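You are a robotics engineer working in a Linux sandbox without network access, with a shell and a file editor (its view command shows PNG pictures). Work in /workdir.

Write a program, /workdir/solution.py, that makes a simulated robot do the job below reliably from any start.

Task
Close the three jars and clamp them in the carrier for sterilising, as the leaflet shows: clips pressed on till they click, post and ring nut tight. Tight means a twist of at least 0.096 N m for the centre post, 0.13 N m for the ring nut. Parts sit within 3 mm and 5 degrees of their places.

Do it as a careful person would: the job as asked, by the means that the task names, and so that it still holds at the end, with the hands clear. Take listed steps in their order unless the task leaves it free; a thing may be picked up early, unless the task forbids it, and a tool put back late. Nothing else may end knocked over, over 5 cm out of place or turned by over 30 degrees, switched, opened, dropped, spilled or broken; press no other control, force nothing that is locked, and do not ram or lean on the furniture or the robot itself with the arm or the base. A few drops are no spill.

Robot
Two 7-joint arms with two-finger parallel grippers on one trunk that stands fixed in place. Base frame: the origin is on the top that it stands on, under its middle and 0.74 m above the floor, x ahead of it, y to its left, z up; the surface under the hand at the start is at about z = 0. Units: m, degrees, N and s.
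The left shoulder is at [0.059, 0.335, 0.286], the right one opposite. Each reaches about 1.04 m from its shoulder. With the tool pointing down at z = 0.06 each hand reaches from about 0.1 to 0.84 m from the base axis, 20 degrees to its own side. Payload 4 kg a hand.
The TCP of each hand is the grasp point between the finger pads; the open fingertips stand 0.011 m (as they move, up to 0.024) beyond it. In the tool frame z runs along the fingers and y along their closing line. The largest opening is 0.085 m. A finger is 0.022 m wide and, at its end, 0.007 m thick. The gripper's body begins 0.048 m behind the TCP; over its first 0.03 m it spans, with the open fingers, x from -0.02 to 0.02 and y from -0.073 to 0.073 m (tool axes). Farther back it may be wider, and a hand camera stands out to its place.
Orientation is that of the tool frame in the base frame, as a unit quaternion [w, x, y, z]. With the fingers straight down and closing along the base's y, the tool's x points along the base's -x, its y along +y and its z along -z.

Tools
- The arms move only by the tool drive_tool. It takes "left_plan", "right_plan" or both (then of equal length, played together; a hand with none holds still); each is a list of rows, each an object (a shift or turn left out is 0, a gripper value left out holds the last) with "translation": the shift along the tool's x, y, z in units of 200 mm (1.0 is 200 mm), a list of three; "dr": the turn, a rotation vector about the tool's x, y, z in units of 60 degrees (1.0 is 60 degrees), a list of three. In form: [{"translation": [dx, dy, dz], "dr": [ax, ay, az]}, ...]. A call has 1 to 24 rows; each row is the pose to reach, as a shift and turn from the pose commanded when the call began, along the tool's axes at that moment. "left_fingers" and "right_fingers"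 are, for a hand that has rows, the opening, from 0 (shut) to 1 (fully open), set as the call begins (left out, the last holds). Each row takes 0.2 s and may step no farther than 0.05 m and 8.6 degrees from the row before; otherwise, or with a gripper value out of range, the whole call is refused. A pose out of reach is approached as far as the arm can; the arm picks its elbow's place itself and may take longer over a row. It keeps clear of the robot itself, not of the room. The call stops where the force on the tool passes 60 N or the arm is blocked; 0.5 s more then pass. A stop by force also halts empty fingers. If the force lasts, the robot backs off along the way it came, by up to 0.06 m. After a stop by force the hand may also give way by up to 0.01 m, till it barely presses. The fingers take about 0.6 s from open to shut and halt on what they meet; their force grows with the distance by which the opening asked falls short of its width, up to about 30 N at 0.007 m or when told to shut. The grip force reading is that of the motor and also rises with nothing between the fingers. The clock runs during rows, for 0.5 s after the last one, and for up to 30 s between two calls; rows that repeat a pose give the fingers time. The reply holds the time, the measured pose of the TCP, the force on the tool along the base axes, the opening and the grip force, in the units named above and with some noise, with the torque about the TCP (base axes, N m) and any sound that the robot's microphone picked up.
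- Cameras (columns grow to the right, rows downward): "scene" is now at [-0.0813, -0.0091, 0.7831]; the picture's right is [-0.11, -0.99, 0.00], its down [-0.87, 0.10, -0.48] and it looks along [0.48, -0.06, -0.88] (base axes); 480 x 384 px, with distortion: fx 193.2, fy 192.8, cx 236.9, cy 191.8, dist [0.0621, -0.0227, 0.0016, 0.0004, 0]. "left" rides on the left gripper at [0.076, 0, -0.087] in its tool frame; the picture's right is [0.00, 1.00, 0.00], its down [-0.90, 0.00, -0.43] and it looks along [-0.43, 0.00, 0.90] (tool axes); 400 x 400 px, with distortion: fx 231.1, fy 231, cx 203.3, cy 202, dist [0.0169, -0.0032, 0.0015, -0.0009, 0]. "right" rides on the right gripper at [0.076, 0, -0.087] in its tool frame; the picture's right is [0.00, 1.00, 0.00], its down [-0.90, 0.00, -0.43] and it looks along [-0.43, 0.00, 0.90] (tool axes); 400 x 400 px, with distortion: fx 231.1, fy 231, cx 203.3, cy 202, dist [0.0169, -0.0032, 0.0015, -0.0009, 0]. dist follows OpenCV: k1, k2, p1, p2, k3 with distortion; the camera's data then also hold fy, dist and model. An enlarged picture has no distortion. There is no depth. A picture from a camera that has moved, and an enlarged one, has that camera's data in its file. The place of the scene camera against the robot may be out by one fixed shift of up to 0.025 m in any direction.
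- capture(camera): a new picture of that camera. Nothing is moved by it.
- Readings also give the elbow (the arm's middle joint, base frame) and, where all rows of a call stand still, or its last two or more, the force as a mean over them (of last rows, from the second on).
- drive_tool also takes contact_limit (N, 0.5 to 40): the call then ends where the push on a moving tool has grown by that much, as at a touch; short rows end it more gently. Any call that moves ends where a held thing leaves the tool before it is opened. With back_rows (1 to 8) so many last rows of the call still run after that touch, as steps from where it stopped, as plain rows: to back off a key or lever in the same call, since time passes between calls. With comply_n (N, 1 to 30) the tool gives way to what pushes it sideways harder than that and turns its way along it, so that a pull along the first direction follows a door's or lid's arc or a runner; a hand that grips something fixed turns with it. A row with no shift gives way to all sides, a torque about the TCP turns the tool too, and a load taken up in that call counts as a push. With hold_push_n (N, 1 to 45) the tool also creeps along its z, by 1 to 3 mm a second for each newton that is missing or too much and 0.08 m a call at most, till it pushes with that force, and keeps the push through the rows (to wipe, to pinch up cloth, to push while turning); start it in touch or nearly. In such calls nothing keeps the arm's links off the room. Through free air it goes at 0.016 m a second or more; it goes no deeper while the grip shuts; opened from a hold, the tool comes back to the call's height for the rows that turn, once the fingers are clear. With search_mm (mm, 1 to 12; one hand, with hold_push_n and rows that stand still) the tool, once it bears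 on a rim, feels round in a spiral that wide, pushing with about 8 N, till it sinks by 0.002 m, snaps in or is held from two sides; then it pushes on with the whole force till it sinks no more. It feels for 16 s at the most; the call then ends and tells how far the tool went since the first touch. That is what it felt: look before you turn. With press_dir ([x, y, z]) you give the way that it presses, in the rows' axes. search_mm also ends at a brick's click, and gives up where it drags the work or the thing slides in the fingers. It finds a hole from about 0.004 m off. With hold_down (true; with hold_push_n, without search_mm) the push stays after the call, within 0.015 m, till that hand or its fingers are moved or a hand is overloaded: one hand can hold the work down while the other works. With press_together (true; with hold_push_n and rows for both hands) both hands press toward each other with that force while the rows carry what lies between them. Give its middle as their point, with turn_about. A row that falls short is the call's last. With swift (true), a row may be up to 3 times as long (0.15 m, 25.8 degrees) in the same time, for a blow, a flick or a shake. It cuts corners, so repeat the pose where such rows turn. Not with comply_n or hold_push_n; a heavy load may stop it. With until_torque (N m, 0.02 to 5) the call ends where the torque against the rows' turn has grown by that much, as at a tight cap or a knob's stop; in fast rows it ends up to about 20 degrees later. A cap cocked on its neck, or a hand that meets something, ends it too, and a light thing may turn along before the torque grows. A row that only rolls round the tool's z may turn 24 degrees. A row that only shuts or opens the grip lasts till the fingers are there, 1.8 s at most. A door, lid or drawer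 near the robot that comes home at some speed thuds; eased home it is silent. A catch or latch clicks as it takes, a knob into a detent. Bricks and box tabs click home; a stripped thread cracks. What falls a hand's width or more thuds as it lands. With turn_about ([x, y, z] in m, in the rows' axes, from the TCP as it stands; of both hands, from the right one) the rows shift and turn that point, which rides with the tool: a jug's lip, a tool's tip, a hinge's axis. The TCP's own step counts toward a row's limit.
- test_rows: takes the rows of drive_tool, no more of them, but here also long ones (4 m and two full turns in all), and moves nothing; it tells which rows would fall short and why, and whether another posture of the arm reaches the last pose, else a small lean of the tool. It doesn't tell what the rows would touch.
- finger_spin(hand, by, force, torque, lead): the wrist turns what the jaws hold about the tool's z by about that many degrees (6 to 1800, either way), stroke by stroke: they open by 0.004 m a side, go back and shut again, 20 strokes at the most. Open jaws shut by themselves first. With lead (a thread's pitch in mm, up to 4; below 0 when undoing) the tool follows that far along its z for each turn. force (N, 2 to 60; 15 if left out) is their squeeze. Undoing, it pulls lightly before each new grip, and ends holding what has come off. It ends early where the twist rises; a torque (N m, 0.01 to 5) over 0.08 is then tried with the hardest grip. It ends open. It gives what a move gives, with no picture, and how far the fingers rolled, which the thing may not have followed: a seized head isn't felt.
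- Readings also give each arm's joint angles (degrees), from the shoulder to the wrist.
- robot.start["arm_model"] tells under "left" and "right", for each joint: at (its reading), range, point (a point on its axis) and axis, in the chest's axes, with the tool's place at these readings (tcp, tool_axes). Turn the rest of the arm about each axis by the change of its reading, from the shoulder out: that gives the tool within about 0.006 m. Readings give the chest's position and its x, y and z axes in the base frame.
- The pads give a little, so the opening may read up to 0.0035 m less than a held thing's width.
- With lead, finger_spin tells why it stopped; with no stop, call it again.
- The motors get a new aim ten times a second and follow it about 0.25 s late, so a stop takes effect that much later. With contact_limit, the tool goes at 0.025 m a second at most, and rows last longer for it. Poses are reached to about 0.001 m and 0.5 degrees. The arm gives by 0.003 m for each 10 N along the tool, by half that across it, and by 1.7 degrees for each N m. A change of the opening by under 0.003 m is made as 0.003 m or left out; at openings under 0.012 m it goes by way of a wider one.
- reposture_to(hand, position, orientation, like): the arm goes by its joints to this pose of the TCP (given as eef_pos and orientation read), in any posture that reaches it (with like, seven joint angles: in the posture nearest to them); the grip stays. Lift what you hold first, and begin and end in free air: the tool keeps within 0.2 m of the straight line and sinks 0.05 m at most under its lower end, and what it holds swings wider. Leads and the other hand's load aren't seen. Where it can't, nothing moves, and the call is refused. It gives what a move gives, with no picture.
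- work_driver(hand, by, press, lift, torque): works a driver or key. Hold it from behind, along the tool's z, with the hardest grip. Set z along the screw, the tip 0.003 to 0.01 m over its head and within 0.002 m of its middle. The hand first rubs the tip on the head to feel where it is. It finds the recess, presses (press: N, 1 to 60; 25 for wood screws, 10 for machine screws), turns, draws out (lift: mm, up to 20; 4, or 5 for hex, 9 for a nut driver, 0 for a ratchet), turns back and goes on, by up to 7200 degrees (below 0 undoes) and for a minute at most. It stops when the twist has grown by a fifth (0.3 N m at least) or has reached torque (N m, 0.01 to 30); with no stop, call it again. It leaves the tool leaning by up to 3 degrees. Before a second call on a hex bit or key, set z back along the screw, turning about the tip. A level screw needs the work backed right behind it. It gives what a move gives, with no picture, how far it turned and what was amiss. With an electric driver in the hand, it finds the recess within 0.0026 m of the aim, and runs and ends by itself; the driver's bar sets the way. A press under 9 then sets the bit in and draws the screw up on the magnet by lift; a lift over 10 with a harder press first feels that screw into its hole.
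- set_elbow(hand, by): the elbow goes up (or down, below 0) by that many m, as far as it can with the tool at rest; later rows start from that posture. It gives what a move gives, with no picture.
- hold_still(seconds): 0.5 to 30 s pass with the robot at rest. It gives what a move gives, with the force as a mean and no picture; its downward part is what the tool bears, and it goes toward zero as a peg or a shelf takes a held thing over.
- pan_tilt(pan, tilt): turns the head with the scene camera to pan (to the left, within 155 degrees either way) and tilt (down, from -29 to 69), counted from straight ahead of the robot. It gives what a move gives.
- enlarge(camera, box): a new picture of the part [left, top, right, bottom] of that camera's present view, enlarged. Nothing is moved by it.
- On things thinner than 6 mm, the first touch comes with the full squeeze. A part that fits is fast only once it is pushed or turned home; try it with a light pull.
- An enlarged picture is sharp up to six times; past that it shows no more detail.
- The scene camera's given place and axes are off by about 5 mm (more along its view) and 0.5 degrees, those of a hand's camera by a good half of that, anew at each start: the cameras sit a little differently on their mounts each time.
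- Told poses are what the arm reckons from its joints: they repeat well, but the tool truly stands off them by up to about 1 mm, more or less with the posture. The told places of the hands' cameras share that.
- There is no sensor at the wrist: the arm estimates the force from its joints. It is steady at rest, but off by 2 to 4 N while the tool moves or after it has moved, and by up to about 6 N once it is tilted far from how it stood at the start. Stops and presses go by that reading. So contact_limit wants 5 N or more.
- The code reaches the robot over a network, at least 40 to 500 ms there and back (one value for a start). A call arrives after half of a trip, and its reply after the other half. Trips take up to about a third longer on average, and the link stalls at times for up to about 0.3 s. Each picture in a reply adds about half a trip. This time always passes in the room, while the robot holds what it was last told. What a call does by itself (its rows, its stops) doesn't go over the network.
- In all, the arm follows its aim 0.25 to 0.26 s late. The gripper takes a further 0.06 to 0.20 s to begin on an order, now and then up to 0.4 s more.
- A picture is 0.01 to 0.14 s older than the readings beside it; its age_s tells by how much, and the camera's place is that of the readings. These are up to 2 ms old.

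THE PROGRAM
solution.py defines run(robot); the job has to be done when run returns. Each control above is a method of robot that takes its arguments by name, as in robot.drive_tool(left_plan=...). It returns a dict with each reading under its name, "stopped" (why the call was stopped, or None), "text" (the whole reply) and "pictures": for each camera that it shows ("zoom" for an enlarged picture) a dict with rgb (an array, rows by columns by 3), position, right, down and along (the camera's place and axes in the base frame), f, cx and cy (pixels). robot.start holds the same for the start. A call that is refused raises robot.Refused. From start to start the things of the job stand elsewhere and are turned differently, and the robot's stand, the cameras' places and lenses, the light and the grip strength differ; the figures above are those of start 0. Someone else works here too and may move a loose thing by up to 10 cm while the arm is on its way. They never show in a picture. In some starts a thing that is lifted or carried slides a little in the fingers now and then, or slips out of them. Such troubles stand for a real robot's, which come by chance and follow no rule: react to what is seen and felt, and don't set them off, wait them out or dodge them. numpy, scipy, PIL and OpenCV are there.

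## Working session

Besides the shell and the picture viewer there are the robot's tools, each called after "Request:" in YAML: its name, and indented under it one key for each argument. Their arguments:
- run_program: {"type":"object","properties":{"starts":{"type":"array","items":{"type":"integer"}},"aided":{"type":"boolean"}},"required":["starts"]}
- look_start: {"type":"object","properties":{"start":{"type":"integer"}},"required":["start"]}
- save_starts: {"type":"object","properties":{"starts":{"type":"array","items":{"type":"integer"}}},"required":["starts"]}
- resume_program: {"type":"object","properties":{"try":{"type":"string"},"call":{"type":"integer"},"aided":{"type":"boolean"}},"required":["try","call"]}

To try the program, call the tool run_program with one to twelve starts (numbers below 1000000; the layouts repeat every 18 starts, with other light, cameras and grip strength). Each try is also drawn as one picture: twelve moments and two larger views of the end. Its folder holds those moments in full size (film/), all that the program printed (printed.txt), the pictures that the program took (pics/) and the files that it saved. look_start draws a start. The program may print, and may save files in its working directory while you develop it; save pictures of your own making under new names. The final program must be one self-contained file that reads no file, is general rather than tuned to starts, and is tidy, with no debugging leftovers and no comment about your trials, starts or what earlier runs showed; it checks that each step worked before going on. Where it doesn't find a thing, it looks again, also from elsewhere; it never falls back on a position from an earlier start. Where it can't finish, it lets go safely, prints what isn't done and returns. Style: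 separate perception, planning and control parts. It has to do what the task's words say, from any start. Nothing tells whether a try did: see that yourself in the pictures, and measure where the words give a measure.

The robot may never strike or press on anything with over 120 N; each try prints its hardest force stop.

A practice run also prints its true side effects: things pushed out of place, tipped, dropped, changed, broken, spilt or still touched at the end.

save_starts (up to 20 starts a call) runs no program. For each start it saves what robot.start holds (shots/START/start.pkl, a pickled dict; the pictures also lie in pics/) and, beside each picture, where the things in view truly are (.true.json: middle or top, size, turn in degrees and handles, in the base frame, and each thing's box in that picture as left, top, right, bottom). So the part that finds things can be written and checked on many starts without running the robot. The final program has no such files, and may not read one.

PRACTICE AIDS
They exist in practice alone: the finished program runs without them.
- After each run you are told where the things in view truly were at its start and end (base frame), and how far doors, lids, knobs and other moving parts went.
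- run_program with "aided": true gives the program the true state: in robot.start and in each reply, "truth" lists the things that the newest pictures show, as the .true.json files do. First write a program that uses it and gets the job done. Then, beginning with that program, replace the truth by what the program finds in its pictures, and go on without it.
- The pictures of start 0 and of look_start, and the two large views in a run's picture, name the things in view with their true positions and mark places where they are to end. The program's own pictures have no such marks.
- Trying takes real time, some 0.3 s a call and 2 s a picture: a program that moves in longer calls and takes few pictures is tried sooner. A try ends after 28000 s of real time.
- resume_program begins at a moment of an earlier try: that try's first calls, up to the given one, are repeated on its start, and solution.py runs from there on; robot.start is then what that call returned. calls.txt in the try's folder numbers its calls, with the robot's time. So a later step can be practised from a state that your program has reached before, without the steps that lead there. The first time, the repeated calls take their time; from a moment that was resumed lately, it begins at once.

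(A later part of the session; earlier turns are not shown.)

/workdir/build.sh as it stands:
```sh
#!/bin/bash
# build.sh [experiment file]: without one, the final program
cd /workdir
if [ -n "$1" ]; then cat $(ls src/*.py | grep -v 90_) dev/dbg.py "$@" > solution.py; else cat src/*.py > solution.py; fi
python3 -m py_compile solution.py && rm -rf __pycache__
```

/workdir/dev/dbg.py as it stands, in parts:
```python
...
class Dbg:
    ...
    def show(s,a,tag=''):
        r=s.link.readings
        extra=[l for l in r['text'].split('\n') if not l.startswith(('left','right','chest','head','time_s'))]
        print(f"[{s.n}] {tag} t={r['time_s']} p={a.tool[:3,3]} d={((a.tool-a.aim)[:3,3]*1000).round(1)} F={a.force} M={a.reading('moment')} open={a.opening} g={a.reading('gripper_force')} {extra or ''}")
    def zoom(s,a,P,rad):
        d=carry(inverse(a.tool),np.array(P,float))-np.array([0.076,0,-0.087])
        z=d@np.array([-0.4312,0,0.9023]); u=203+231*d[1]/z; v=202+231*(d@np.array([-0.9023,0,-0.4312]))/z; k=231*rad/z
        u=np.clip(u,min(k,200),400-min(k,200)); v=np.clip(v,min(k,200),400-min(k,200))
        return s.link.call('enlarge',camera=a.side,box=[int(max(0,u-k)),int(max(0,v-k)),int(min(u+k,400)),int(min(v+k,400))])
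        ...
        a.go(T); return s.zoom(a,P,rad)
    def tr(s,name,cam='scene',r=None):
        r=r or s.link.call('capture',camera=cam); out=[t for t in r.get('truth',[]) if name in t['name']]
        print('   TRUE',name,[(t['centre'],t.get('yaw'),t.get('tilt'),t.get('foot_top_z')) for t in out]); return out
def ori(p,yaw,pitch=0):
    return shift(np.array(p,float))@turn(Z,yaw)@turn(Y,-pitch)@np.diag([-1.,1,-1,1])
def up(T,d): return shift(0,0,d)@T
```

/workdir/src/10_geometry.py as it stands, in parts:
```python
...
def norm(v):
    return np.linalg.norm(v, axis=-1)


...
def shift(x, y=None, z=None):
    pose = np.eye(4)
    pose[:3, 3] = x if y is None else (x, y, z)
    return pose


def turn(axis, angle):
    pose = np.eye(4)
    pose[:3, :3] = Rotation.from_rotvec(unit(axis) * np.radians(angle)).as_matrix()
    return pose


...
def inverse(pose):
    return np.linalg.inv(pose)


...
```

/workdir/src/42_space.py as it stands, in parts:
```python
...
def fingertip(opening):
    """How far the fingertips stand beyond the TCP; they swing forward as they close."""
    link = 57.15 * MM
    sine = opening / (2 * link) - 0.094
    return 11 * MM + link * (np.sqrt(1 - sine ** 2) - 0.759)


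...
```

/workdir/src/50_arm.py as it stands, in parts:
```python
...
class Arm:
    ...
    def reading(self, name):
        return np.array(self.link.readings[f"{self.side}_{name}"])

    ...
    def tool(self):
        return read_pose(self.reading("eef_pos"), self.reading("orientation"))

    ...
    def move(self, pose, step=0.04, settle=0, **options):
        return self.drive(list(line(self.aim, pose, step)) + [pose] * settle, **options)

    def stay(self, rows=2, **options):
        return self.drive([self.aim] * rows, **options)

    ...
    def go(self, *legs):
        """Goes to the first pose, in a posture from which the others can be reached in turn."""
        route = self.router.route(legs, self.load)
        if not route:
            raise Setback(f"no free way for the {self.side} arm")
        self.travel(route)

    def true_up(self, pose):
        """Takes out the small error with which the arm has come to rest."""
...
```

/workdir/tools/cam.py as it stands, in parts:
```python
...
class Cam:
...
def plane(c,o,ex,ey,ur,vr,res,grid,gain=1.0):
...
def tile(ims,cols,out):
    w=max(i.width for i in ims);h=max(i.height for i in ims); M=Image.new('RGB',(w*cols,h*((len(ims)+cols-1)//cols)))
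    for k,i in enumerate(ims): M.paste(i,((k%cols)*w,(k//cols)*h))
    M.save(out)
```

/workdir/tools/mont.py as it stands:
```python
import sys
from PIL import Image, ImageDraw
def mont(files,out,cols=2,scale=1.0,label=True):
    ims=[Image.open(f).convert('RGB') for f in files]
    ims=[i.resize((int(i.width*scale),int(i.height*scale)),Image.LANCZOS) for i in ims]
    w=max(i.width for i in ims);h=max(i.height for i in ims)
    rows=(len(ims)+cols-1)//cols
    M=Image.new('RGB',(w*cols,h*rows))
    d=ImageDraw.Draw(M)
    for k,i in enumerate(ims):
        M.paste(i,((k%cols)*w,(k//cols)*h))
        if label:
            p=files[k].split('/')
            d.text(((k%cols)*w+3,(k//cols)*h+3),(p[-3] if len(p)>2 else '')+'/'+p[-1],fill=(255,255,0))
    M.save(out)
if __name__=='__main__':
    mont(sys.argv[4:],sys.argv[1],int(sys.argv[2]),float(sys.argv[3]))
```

View /workdir/v/a.png

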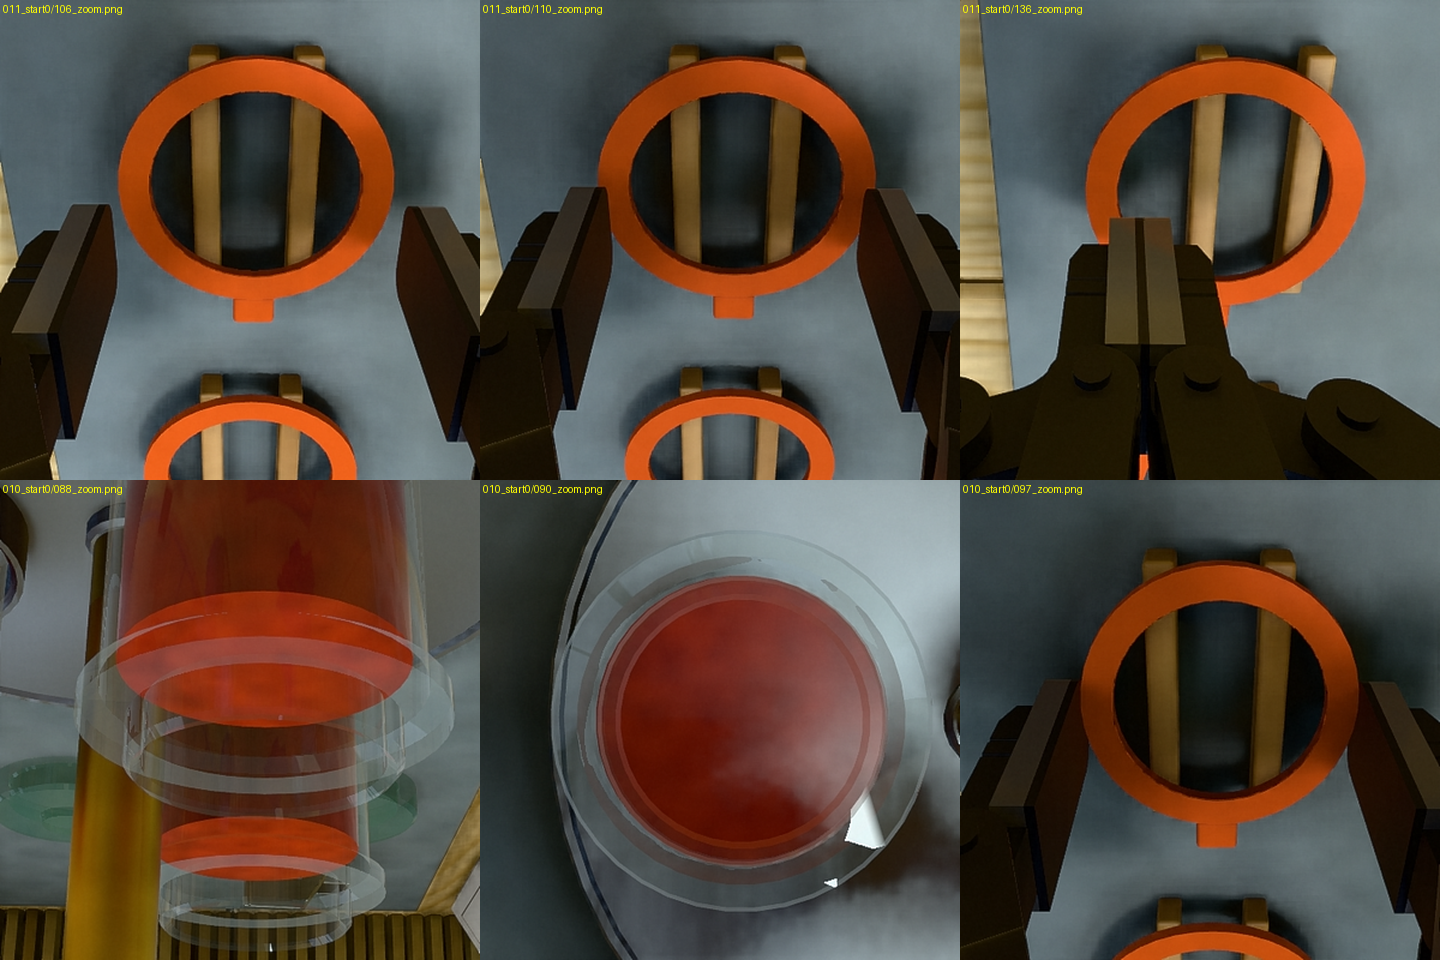

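```bash
cd /workdir && python3 - <<'E'
import re
s=open('dev/dbg.py').read()
s=s.replace("""print('   TRUE',name,[(t['centre'],t.get('yaw'),t.get('tilt'),t.get('foot_top_z')) for t in out]); return out""","""
        if near is not None: out=sorted(out,key=lambda t:norm(np.array(t['centre'])-near))[:1]
        print('   TRUE',name,[(t['centre'],t['size'],t.get('yaw'),t.get('tilt'),t.get('foot_top_z')) for t in out]); return out
    def see(s,a,name,P,rad=0.05):
        return s.tr(name,r=s.zoom(a,P,rad),near=np.array(P))""").replace("def tr(s,name,cam='scene',r=None):","def tr(s,name,cam='scene',r=None,near=None):")
s=s.replace('''print(f"[{s.n}] {tag} t={r['time_s']} p={a.tool[:3,3]} d={((a.tool-a.aim)[:3,3]*1000).round(1)} F={a.force} M={a.reading('moment')} open={a.opening} g={a.reading('gripper_force')} {extra or ''}")''','''print(f"[{r['time_s']}s] {tag} p={(a.tool[:3,3]*1000).round(1)} F={a.force} M={a.reading('moment')} o={a.opening} g={a.reading('gripper_force')} {extra or ''}")''')
open('dev/dbg.py','w').write(s)
E
cat > dev/e7.py <<'E'
def run(robot):
    b=Dbg(robot); L,R=b.L,b.R
    def put(G,seal,jar,yaw,low):
        off=inverse(G)@shift(seal)
        P=shift(np.r_[jar,0.095])@turn(Z,yaw)@inverse(off)
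        L.move(up(G,0.12)); L.go(up(P,0.04),P); L.move(P,settle=2); L.true_up(P); b.see(L,'seal',np.r_[jar,0.095])
        L.move(up(P,-low),step=0.002,contact_limit=5); b.show(L,'lowered'); b.see(L,'seal',np.r_[jar,0.085])
    print('outer')
    S=np.array([0.269,0.235,0.019])
    G=ori([0.269,0.235,0.014+fingertip(0.058)],180)
    L.go(up(G,0.06),G); L.move(G,opening=0.075,settle=2); L.true_up(G)
    for w in (0.060,0.056):
        L.stay(1,opening=w); b.show(L,'grip')
    b.see(L,'seal',S)
    L.move(up(G,0.03),settle=1); b.show(L,'lift'); b.see(L,'seal',S+0.03*Z)
    put(G,S,[0.247,0.106],0,0.011)
    L.stay(1,opening=0.072); L.move(up(L.aim,0.05)); b.see(L,'seal',[0.247,0.106,0.085]); L.move(up(L.aim,0.05))
    print('tab')
    S=np.array([0.365,0.235,0.019])
    G=ori([0.365-0.0318-0.011,0.235,0.014+fingertip(0.01)],180)
    L.go(up(G,0.12),G); L.move(G,opening=0.024,settle=2); L.true_up(G); b.show(L,'at tab')
    L.stay(1,opening=0.0); b.show(L,'grip'); b.see(L,'seal',S)
    L.move(up(G,0.03),settle=1); b.show(L,'lift'); b.see(L,'seal',S+0.03*Z)
    put(G,S,[0.371,0.096],0,0.014)
    L.stay(1,opening=0.024); L.move(up(L.aim,0.05)); b.see(L,'seal',[0.371,0.096,0.085]); L.move(up(L.aim,0.05))
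    print('wall')
    S=np.array([0.461,0.235,0.019])
    G=ori([0.461,0.235+0.0262,0.014+fingertip(0.01)],180)
    L.go(up(G,0.12),G); L.move(G,opening=0.018,settle=2); L.true_up(G); b.show(L,'at wall')
    L.stay(1,opening=0); b.show(L,'grip'); b.see(L,'seal',S)
    L.move(up(G,0.03),settle=1); b.show(L,'lift'); b.see(L,'seal',S+0.03*Z)
    put(G,S,[0.47,0.152],0,0.005)
    L.stay(1,opening=0.018); L.move(up(L.aim,0.05)); b.see(L,'seal',[0.47,0.152,0.085]); L.move(up(L.aim,0.05))
E
./build.sh dev/e7.py && python3 tools/mock.py 0 | grep -v TRUE | tail -8
```

```text
outerTraceback (most recent call last):
  File "/workdir/tools/mock.py", line 41, in <module>
    m=Mock(int(sys.argv[1]),G,len(sys.argv)>2); t=time.time(); G['run'](m); print('MOCK done: cpu %.1f sim %.0f calls %d'%(time.time()-t,m.t,m.calls))
                                                               ~~~~~~~~^^^
  File "solution.py", line 663, in run
    L.go(up(G,0.06),G); L.move(G,opening=0.075,settle=2); L.true_up(G)
    ~~~~^^^^^^^^^^^^^^
  File "solution.py", line 596, in go
    raise Setback(f"no free way for the {self.side} arm")
Setback: no free way for the left arm
```

```bash
cd /workdir && cat > dev/e7.py <<'E'
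def run(robot):
    b=Dbg(robot); L,R=b.L,b.R
    def put(A,G,seal,jar,yaw,low):
        off=inverse(G)@shift(seal)
        P=shift(np.r_[jar,0.095])@turn(Z,yaw)@inverse(off)
        A.move(up(G,0.12)); A.go(up(P,0.04),P); A.move(P,settle=2); A.true_up(P); b.see(A,'seal',np.r_[jar,0.095])
        A.move(up(P,-low),step=0.002,contact_limit=5); b.show(A,'lowered'); b.see(A,'seal',np.r_[jar,0.085])
    print('tab')
    S=np.array([0.365,0.235,0.019])
    G=ori([0.365-0.0318-0.011,0.235,0.014+fingertip(0.01)],180)
    L.go(up(G,0.12),G); L.move(G,opening=0.024,settle=2); L.true_up(G); b.show(L,'at tab')
    L.stay(1,opening=0.0); b.show(L,'grip'); b.see(L,'seal',S)
    L.move(up(G,0.03),settle=1); b.show(L,'lift'); b.see(L,'seal',S+0.03*Z)
    put(L,G,S,[0.371,0.096],0,0.014)
    L.stay(1,opening=0.024); L.move(up(L.aim,0.05)); b.see(L,'seal',[0.371,0.096,0.085]); L.move(up(L.aim,0.05))
    print('wall')
    S=np.array([0.461,0.235,0.019])
    G=ori([0.461,0.235+0.0262,0.014+fingertip(0.01)],180)
    L.go(up(G,0.12),G); L.move(G,opening=0.018,settle=2); L.true_up(G); b.show(L,'at wall')
    L.stay(1,opening=0); b.show(L,'grip'); b.see(L,'seal',S)
    L.move(up(G,0.03),settle=1); b.show(L,'lift'); b.see(L,'seal',S+0.03*Z)
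    put(L,G,S,[0.47,0.152],0,0.005)
    L.stay(1,opening=0.018); L.move(up(L.aim,0.05)); b.see(L,'seal',[0.47,0.152,0.085]); L.move(up(L.aim,0.1))
    L.go(ori([0.5,0.42,0.3],150))
    print('outer')
    S=np.array([0.269,0.235,0.019])
    G=ori([0.269,0.235,0.014+fingertip(0.058)],180)
    R.go(up(G,0.15),G); R.move(G,opening=0.075,settle=2); R.true_up(G)
    for w in (0.060,0.056):
        R.stay(1,opening=w); b.show(R,'grip')
    b.see(R,'seal',S)
    R.move(up(G,0.03),settle=1); b.show(R,'lift'); b.see(R,'seal',S+0.03*Z)
    put(R,G,S,[0.247,0.106],0,0.011)
    R.stay(1,opening=0.072); R.move(up(R.aim,0.05)); b.see(R,'seal',[0.247,0.106,0.085]); R.move(up(R.aim,0.05))
E
./build.sh dev/e7.py && python3 tools/mock.py 0 | grep -v TRUE | tail -4
```

```text
[54.0s] grip p=[269.  235.   33.7] F=[0 0 0] M=[0 0 0] o=0.056 g=0 ['']
[55.7s] lift p=[269.  235.   63.7] F=[0 0 0] M=[0 0 0] o=0.056 g=0 ['']
[63.1s] lowered p=[247.2 106.   98.7] F=[0 0 0] M=[0 0 0] o=0.056 g=0 ['']
MOCK done: cpu 0.4 sim 68 calls 52
```

Request:
run_program:
  starts: [0]
  aided: true

```text
start 0: the program ran to its end; ended at 87 s after 59 calls; force stops 0; side effects: none; picture: runs/012_start0/film.png
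truly, at the start (base frame, m): little coulis jar middle [0.247, 0.106, 0.05], turned 169.0 degrees; rubber seal middle [0.269, 0.235, 0.019], turned -90.0 degrees; glass lid middle [0.235, -0.237, 0.018], turned -93.0 degrees; little coulis jar middle [0.371, 0.096, 0.05], turned -8.0 degrees; rubber seal middle [0.365, 0.235, 0.019], turned -90.0 degrees; glass lid middle [0.365, -0.24, 0.018], turned -90.0 degrees; little coulis jar middle [0.47, 0.152, 0.05], turned -179.0 degrees; rubber seal middle [0.461, 0.235, 0.019], turned -90.0 degrees; glass lid middle [0.461, -0.24, 0.018], turned -90.0 degrees; three-armed holder middle [0.278, -0.13, 0.018], turned 90.0 degrees; spring clip middle [0.274, -0.329, 0.017], turned -70.0 degrees; spring clip middle [0.228, -0.355, 0.017], turned 121.0 degrees; spring clip middle [0.453, -0.319, 0.017], turned 83.0 degrees; centre post middle [0.255, 0.015, 0.072], turned -90.0 degrees; ring nut middle [0.212, -0.008, 0.014], turned 88.0 degrees; jar carrier leaflet middle [0.629, -0.204, 0.133], turned -90.0 degrees
truly, at the end (base frame, m): little coulis jar middle [0.247, 0.106, 0.05], turned 169.0 degrees; rubber seal middle [0.269, 0.235, 0.019], turned -90.0 degrees; glass lid middle [0.235, -0.237, 0.018], turned -93.0 degrees; little coulis jar middle [0.371, 0.096, 0.05], turned -8.0 degrees; rubber seal middle [0.37, 0.096, 0.088], turned -90.0 degrees; glass lid middle [0.365, -0.24, 0.018], turned -90.0 degrees; little coulis jar middle [0.47, 0.147, 0.05], turned -179.0 degrees; rubber seal middle [0.45, 0.233, 0.019], turned -109.0 degrees; three-armed holder middle [0.278, -0.13, 0.018], turned 90.0 degrees; spring clip middle [0.274, -0.329, 0.017], turned -70.0 degrees; spring clip middle [0.228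, -0.355, 0.017], turned 121.0 degrees; spring clip middle [0.453, -0.319, 0.017], turned 83.0 degrees; centre post middle [0.255, 0.015, 0.072], turned -90.0 degrees; ring nut middle [0.212, -0.008, 0.014], turned 88.0 degrees; little blue t-shirt middle [0.486, 0.433, 0.035], its own corners (two of the hem, then the upper outer ends) [[0.411, 0.434, 0.002], [0.477, 0.44, 0.001], [0.539, 0.341, 0.001], [0.428, 0.515, 0.001]], the middle of its top edge [0.576, 0.41, 0.002], 21% lying open; jar carrier work board middle [0.365, -0.055, 0.012], turned -90.0 degrees
he force on the tool changed by as much as was asked; the commanded pose now lies on the row's line, as far along as the tool got"]
   TRUE seal [([0.371, 0.096, 0.091], [0.061, 0.068, 0.002], -90.0, 0, [0.089, 0.092])]
   TRUE seal [([0.37, 0.096, 0.088], [0.061, 0.068, 0.002], -90.0, 10, [0.081, 0.095])]
wall
[34.0s] at wall p=[461.8 260.6  42.3] F=[-2.4 -1.4 21.1] M=[-0.41  0.1   0.13] o=0.0184 g=2.0 
[35.6s] grip p=[462.1 256.3  41.7] F=[-2.1 -9.  18.9] M=[-0.12  0.17  0.03] o=0.0 g=19.5 
   TRUE seal [([0.458, 0.244, 0.036], [0.061, 0.068, 0.002], -102.0, 59, [0.006, 0.066])]
   !! call 25 drive_tool stopped in row 2 (left hand): the held thing left the tool; the commanded pose is now the measured one
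[37.3s] lift p=[458.9 267.2  59.4] F=[-0.2 -0.1 -2.4] M=[0.05 0.1  0.07] o=0.0 g=22.2 ['stopped in row 2 (left hand): the held thing left the tool; the commanded pose is now the measured one']
   TRUE seal [([0.45, 0.233, 0.019], [0.061, 0.068, 0.002], -109.0, 14, [0.008, 0.029])]
   TRUE seal [([0.45, 0.233, 0.019], [0.061, 0.068, 0.002], -109.0, 14, [0.008, 0.029])]
[47.2s] lowered p=[470.2 179.  112.2] F=[ 0.1  0.1 -0.8] M=[0.09 0.02 0.03] o=0.0 g=22.1 ["stopped in row 3 (left hand): the force on the tool changed by as much as was asked; the commanded pose now lies on the row's line, as far along as the tool got"]
   TRUE seal [([0.45, 0.233, 0.019], [0.061, 0.068, 0.002], -109.0, 14, [0.008, 0.029])]
   TRUE seal [([0.45, 0.233, 0.019], [0.061, 0.068, 0.002], -109.0, 14, [0.008, 0.029])]
outer
[68.2s] grip p=[268.3 234.8  33.6] F=[-1.3 -1.4  0.8] M=[ 0.21 -0.25 -0.08] o=0.0604 g=0.5 
[69.4s] grip p=[268.8 234.8  34. ] F=[-1.2 -1.4  1.6] M=[ 0.27 -0.24 -0.02] o=0.0547 g=0.5 
   TRUE seal [([0.27, 0.235, 0.019], [0.061, 0.068, 0.002], -90.0, 0, [0.018, 0.021])]
[71.7s] lift p=[268.3 234.5  64.2] F=[-1.8 -1.2  0. ] M=[ 0.24 -0.47 -0.05] o=0.0571 g=0.1 
   TRUE seal [([0.269, 0.235, 0.019], [0.061, 0.068, 0.002], -90.0, 0, [0.018, 0.021])]
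   TRUE seal [([0.37, 0.096, 0.088], [0.061, 0.068, 0.002], -90.0, 10, [0.081, 0.095])]
[82.3s] lowered p=[247.4 106.7 101.6] F=[-0.6 -0.2  2.5] M=[ 0.31  0.03 -0.18] o=0.0517 g=1.5 ["stopped in row 6 (right hand): the force on the tool changed by as much as was asked; the commanded pose now lies on the row's line, as far along as the tool got"]
   TRUE seal [([0.37, 0.096, 0.088], [0.061, 0.068, 0.002], -90.0, 10, [0.081, 0.095])]
   TRUE seal [([0.37, 0.096, 0.088], [0.061, 0.068, 0.002], -90.0, 10, [0.081, 0.095])]
```

```bash
cd /workdir && head -12 runs/012_start0/printed.txt | cut -c1-200; python3 tools/mont.py v/a.png 5 0.8 runs/012_start0/pics/*zoom.png
```

```text
tab
[10.0s] at tab p=[322.2 235.3  38.8] F=[-0.6 -0.2 -0.3] M=[0.01 0.02 0.01] o=0.024 g=0.0 
[11.3s] grip p=[322.1 234.9  39. ] F=[-0.4 -0.4 -0.3] M=[0.03 0.05 0.01] o=0.01 g=29.7 
   TRUE seal [([0.365, 0.235, 0.019], [0.061, 0.068, 0.002], -90.0, 0, [0.018, 0.021])]
[13.0s] lift p=[321.9 235.3  69.7] F=[-0.8 -0.4 -1.8] M=[ 0.01  0.02 -0.07] o=0.01 g=29.7 
   TRUE seal [([0.365, 0.235, 0.05], [0.061, 0.068, 0.002], -90.0, 0, [0.048, 0.051])]
   TRUE seal [([0.371, 0.096, 0.095], [0.061, 0.068, 0.002], -90.0, 0, [0.094, 0.096])]
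[21.8s] lowered p=[328.4  95.7 110.5] F=[ 0.2  1.  -0.9] M=[-0.26  0.16  0.09] o=0.01 g=30.4 ["stopped in row 4 (left hand): the force on the tool changed by as much as was asked; the commanded pose n
   TRUE seal [([0.371, 0.096, 0.091], [0.061, 0.068, 0.002], -90.0, 0, [0.089, 0.092])]
   TRUE seal [([0.37, 0.096, 0.088], [0.061, 0.068, 0.002], -90.0, 10, [0.081, 0.095])]
wall
[34.0s] at wall p=[461.8 260.6  42.3] F=[-2.4 -1.4 21.1] M=[-0.41  0.1   0.13] o=0.0184 g=2.0 
```

View /workdir/v/a.png

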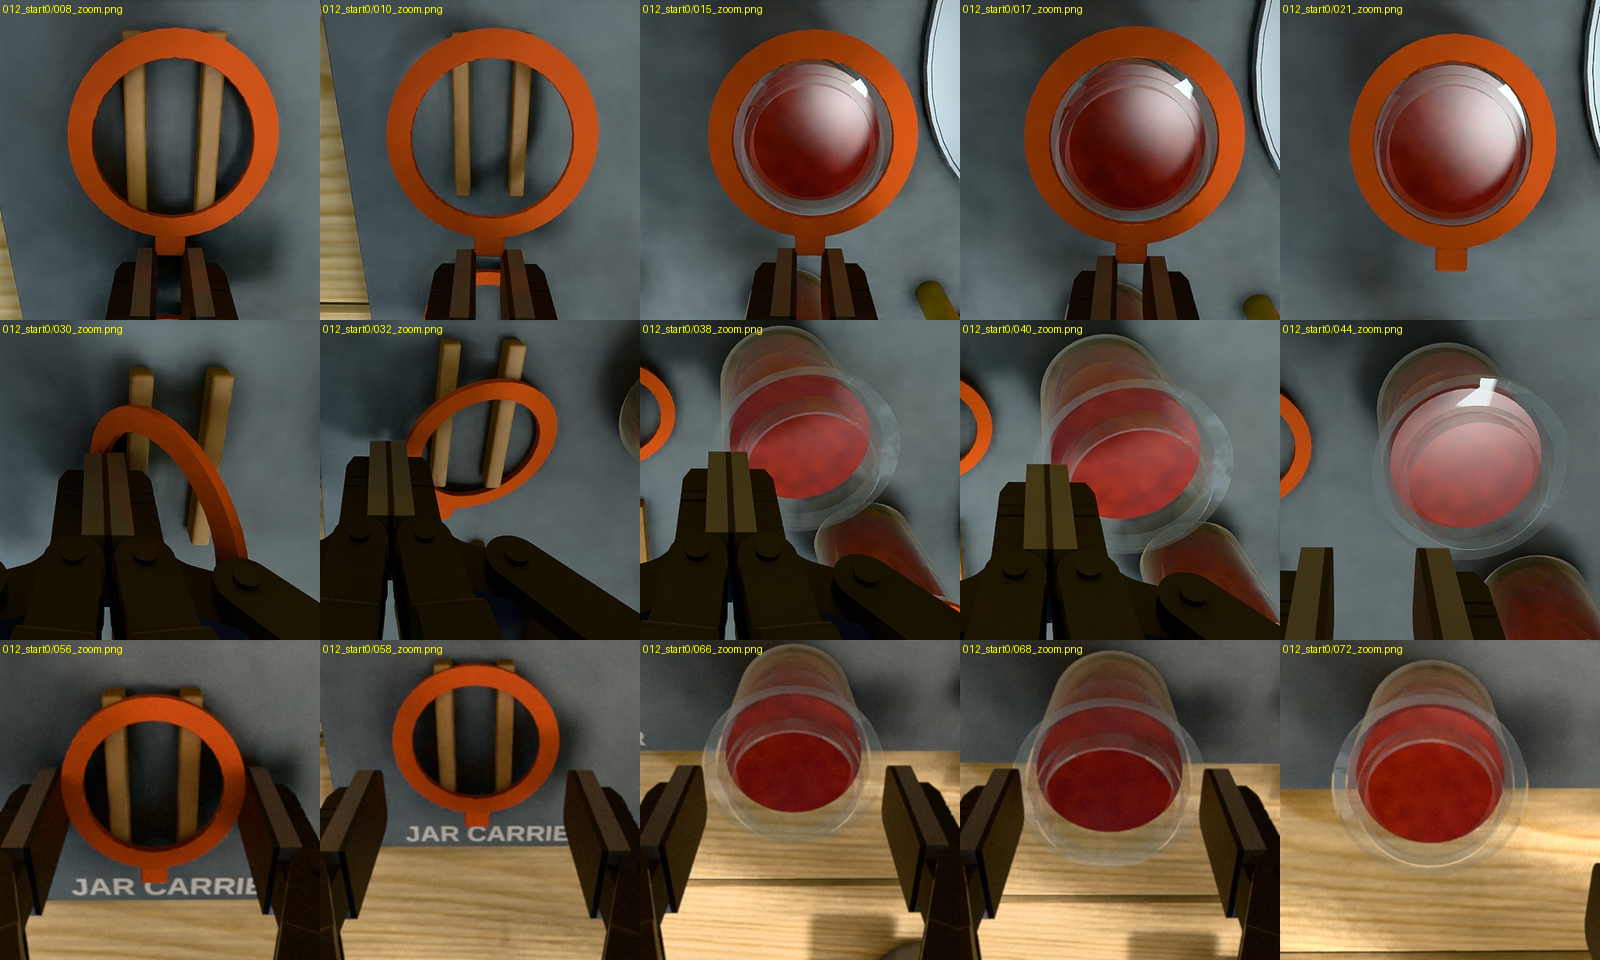

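```bash
cd /workdir && for d in runs/00[4-8]*; do echo $d $(ls $d/pics/*.png | wc -l); done; python3 tools/mont.py v/a.png 8 0.5 $(ls runs/006_start*/pics/*zoom.png | head -48)
```

```text
runs/004_start0 19
runs/005_start0 13
runs/006_start0 11
runs/006_start1 11
runs/006_start13 11
runs/006_start5 11
runs/007_start0 3
runs/008_start0 3
```

View /workdir/v/a.png

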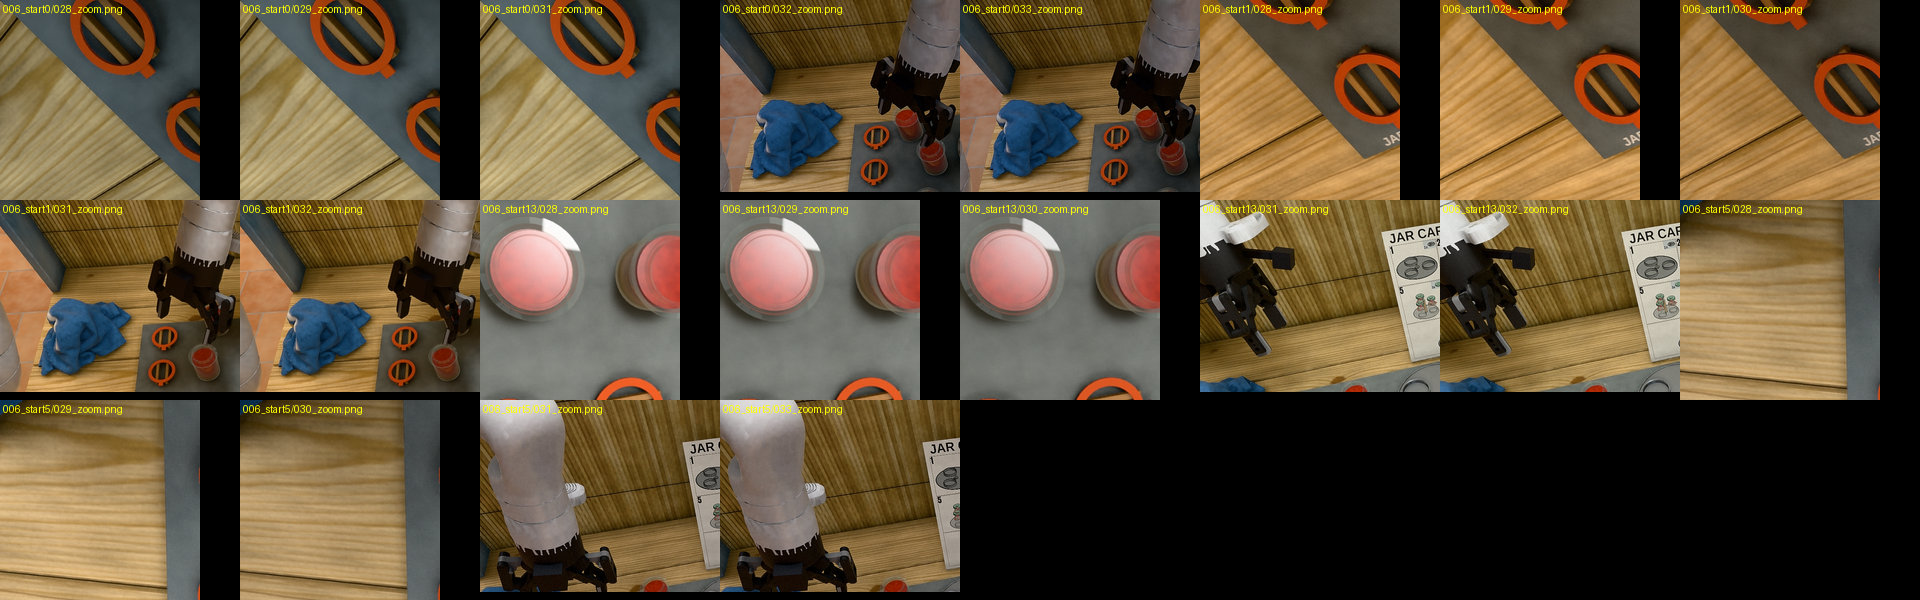

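```bash
cd /workdir && python3 tools/mont.py v/a.png 6 0.75 $(ls runs/00[45]_start0/pics/*zoom.png | head -24)
```

```text
(no output)
```

View /workdir/v/a.png

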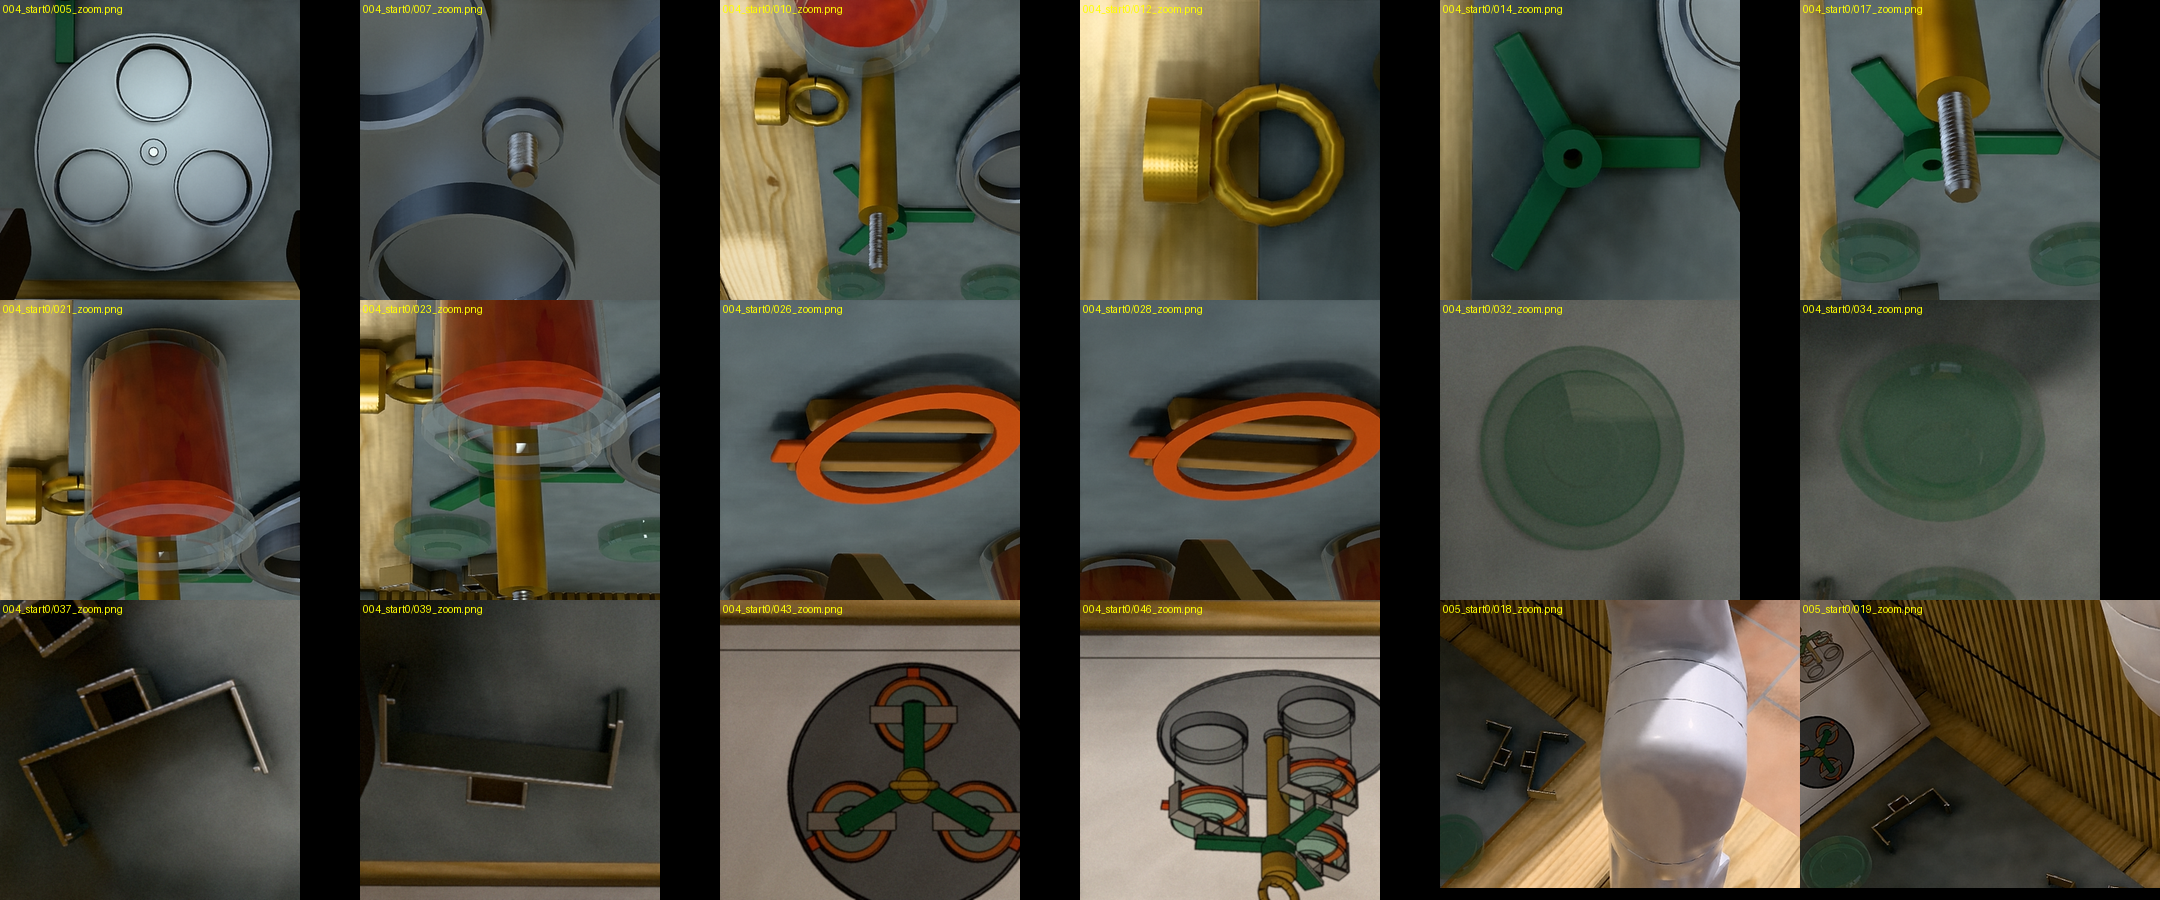

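```bash
cd /workdir && python3 - <<'E'
import sys; sys.path.insert(0,'tools')
from cam import *
a=plane(Cam('runs/005_start0/pics/018_zoom.png'),[0,0,0.024],[1,0,0],[0,1,0],(0.17,0.33),(-0.41,-0.27),0.0004,0.02,1.6)
b=plane(Cam('runs/005_start0/pics/019_zoom.png'),[0,0,0.024],[1,0,0],[0,1,0],(0.38,0.54),(-0.39,-0.25),0.0004,0.02,1.6)
tile([a,b],2,'v/a.png')
E
cat runs/012_start0/calls.txt | head -22 | tr '\n' ';'
```

```text
1 5.5 s drive_tool;2 7.4 s drive_tool;3 8.7 s drive_tool;4 10.0 s drive_tool;5 11.3 s drive_tool;6 11.6 s enlarge;7 13.0 s drive_tool;8 13.4 s enlarge;9 15.0 s drive_tool;10 17.4 s drive_tool;11 19.6 s drive_tool;12 20.0 s enlarge;13 21.8 s drive_tool;14 22.2 s enlarge;15 23.6 s drive_tool;16 25.0 s drive_tool;17 25.4 s enlarge;18 26.8 s drive_tool;19 29.6 s drive_tool;20 31.4 s drive_tool;21 32.7 s drive_tool;22 34.0 s drive_tool;
```

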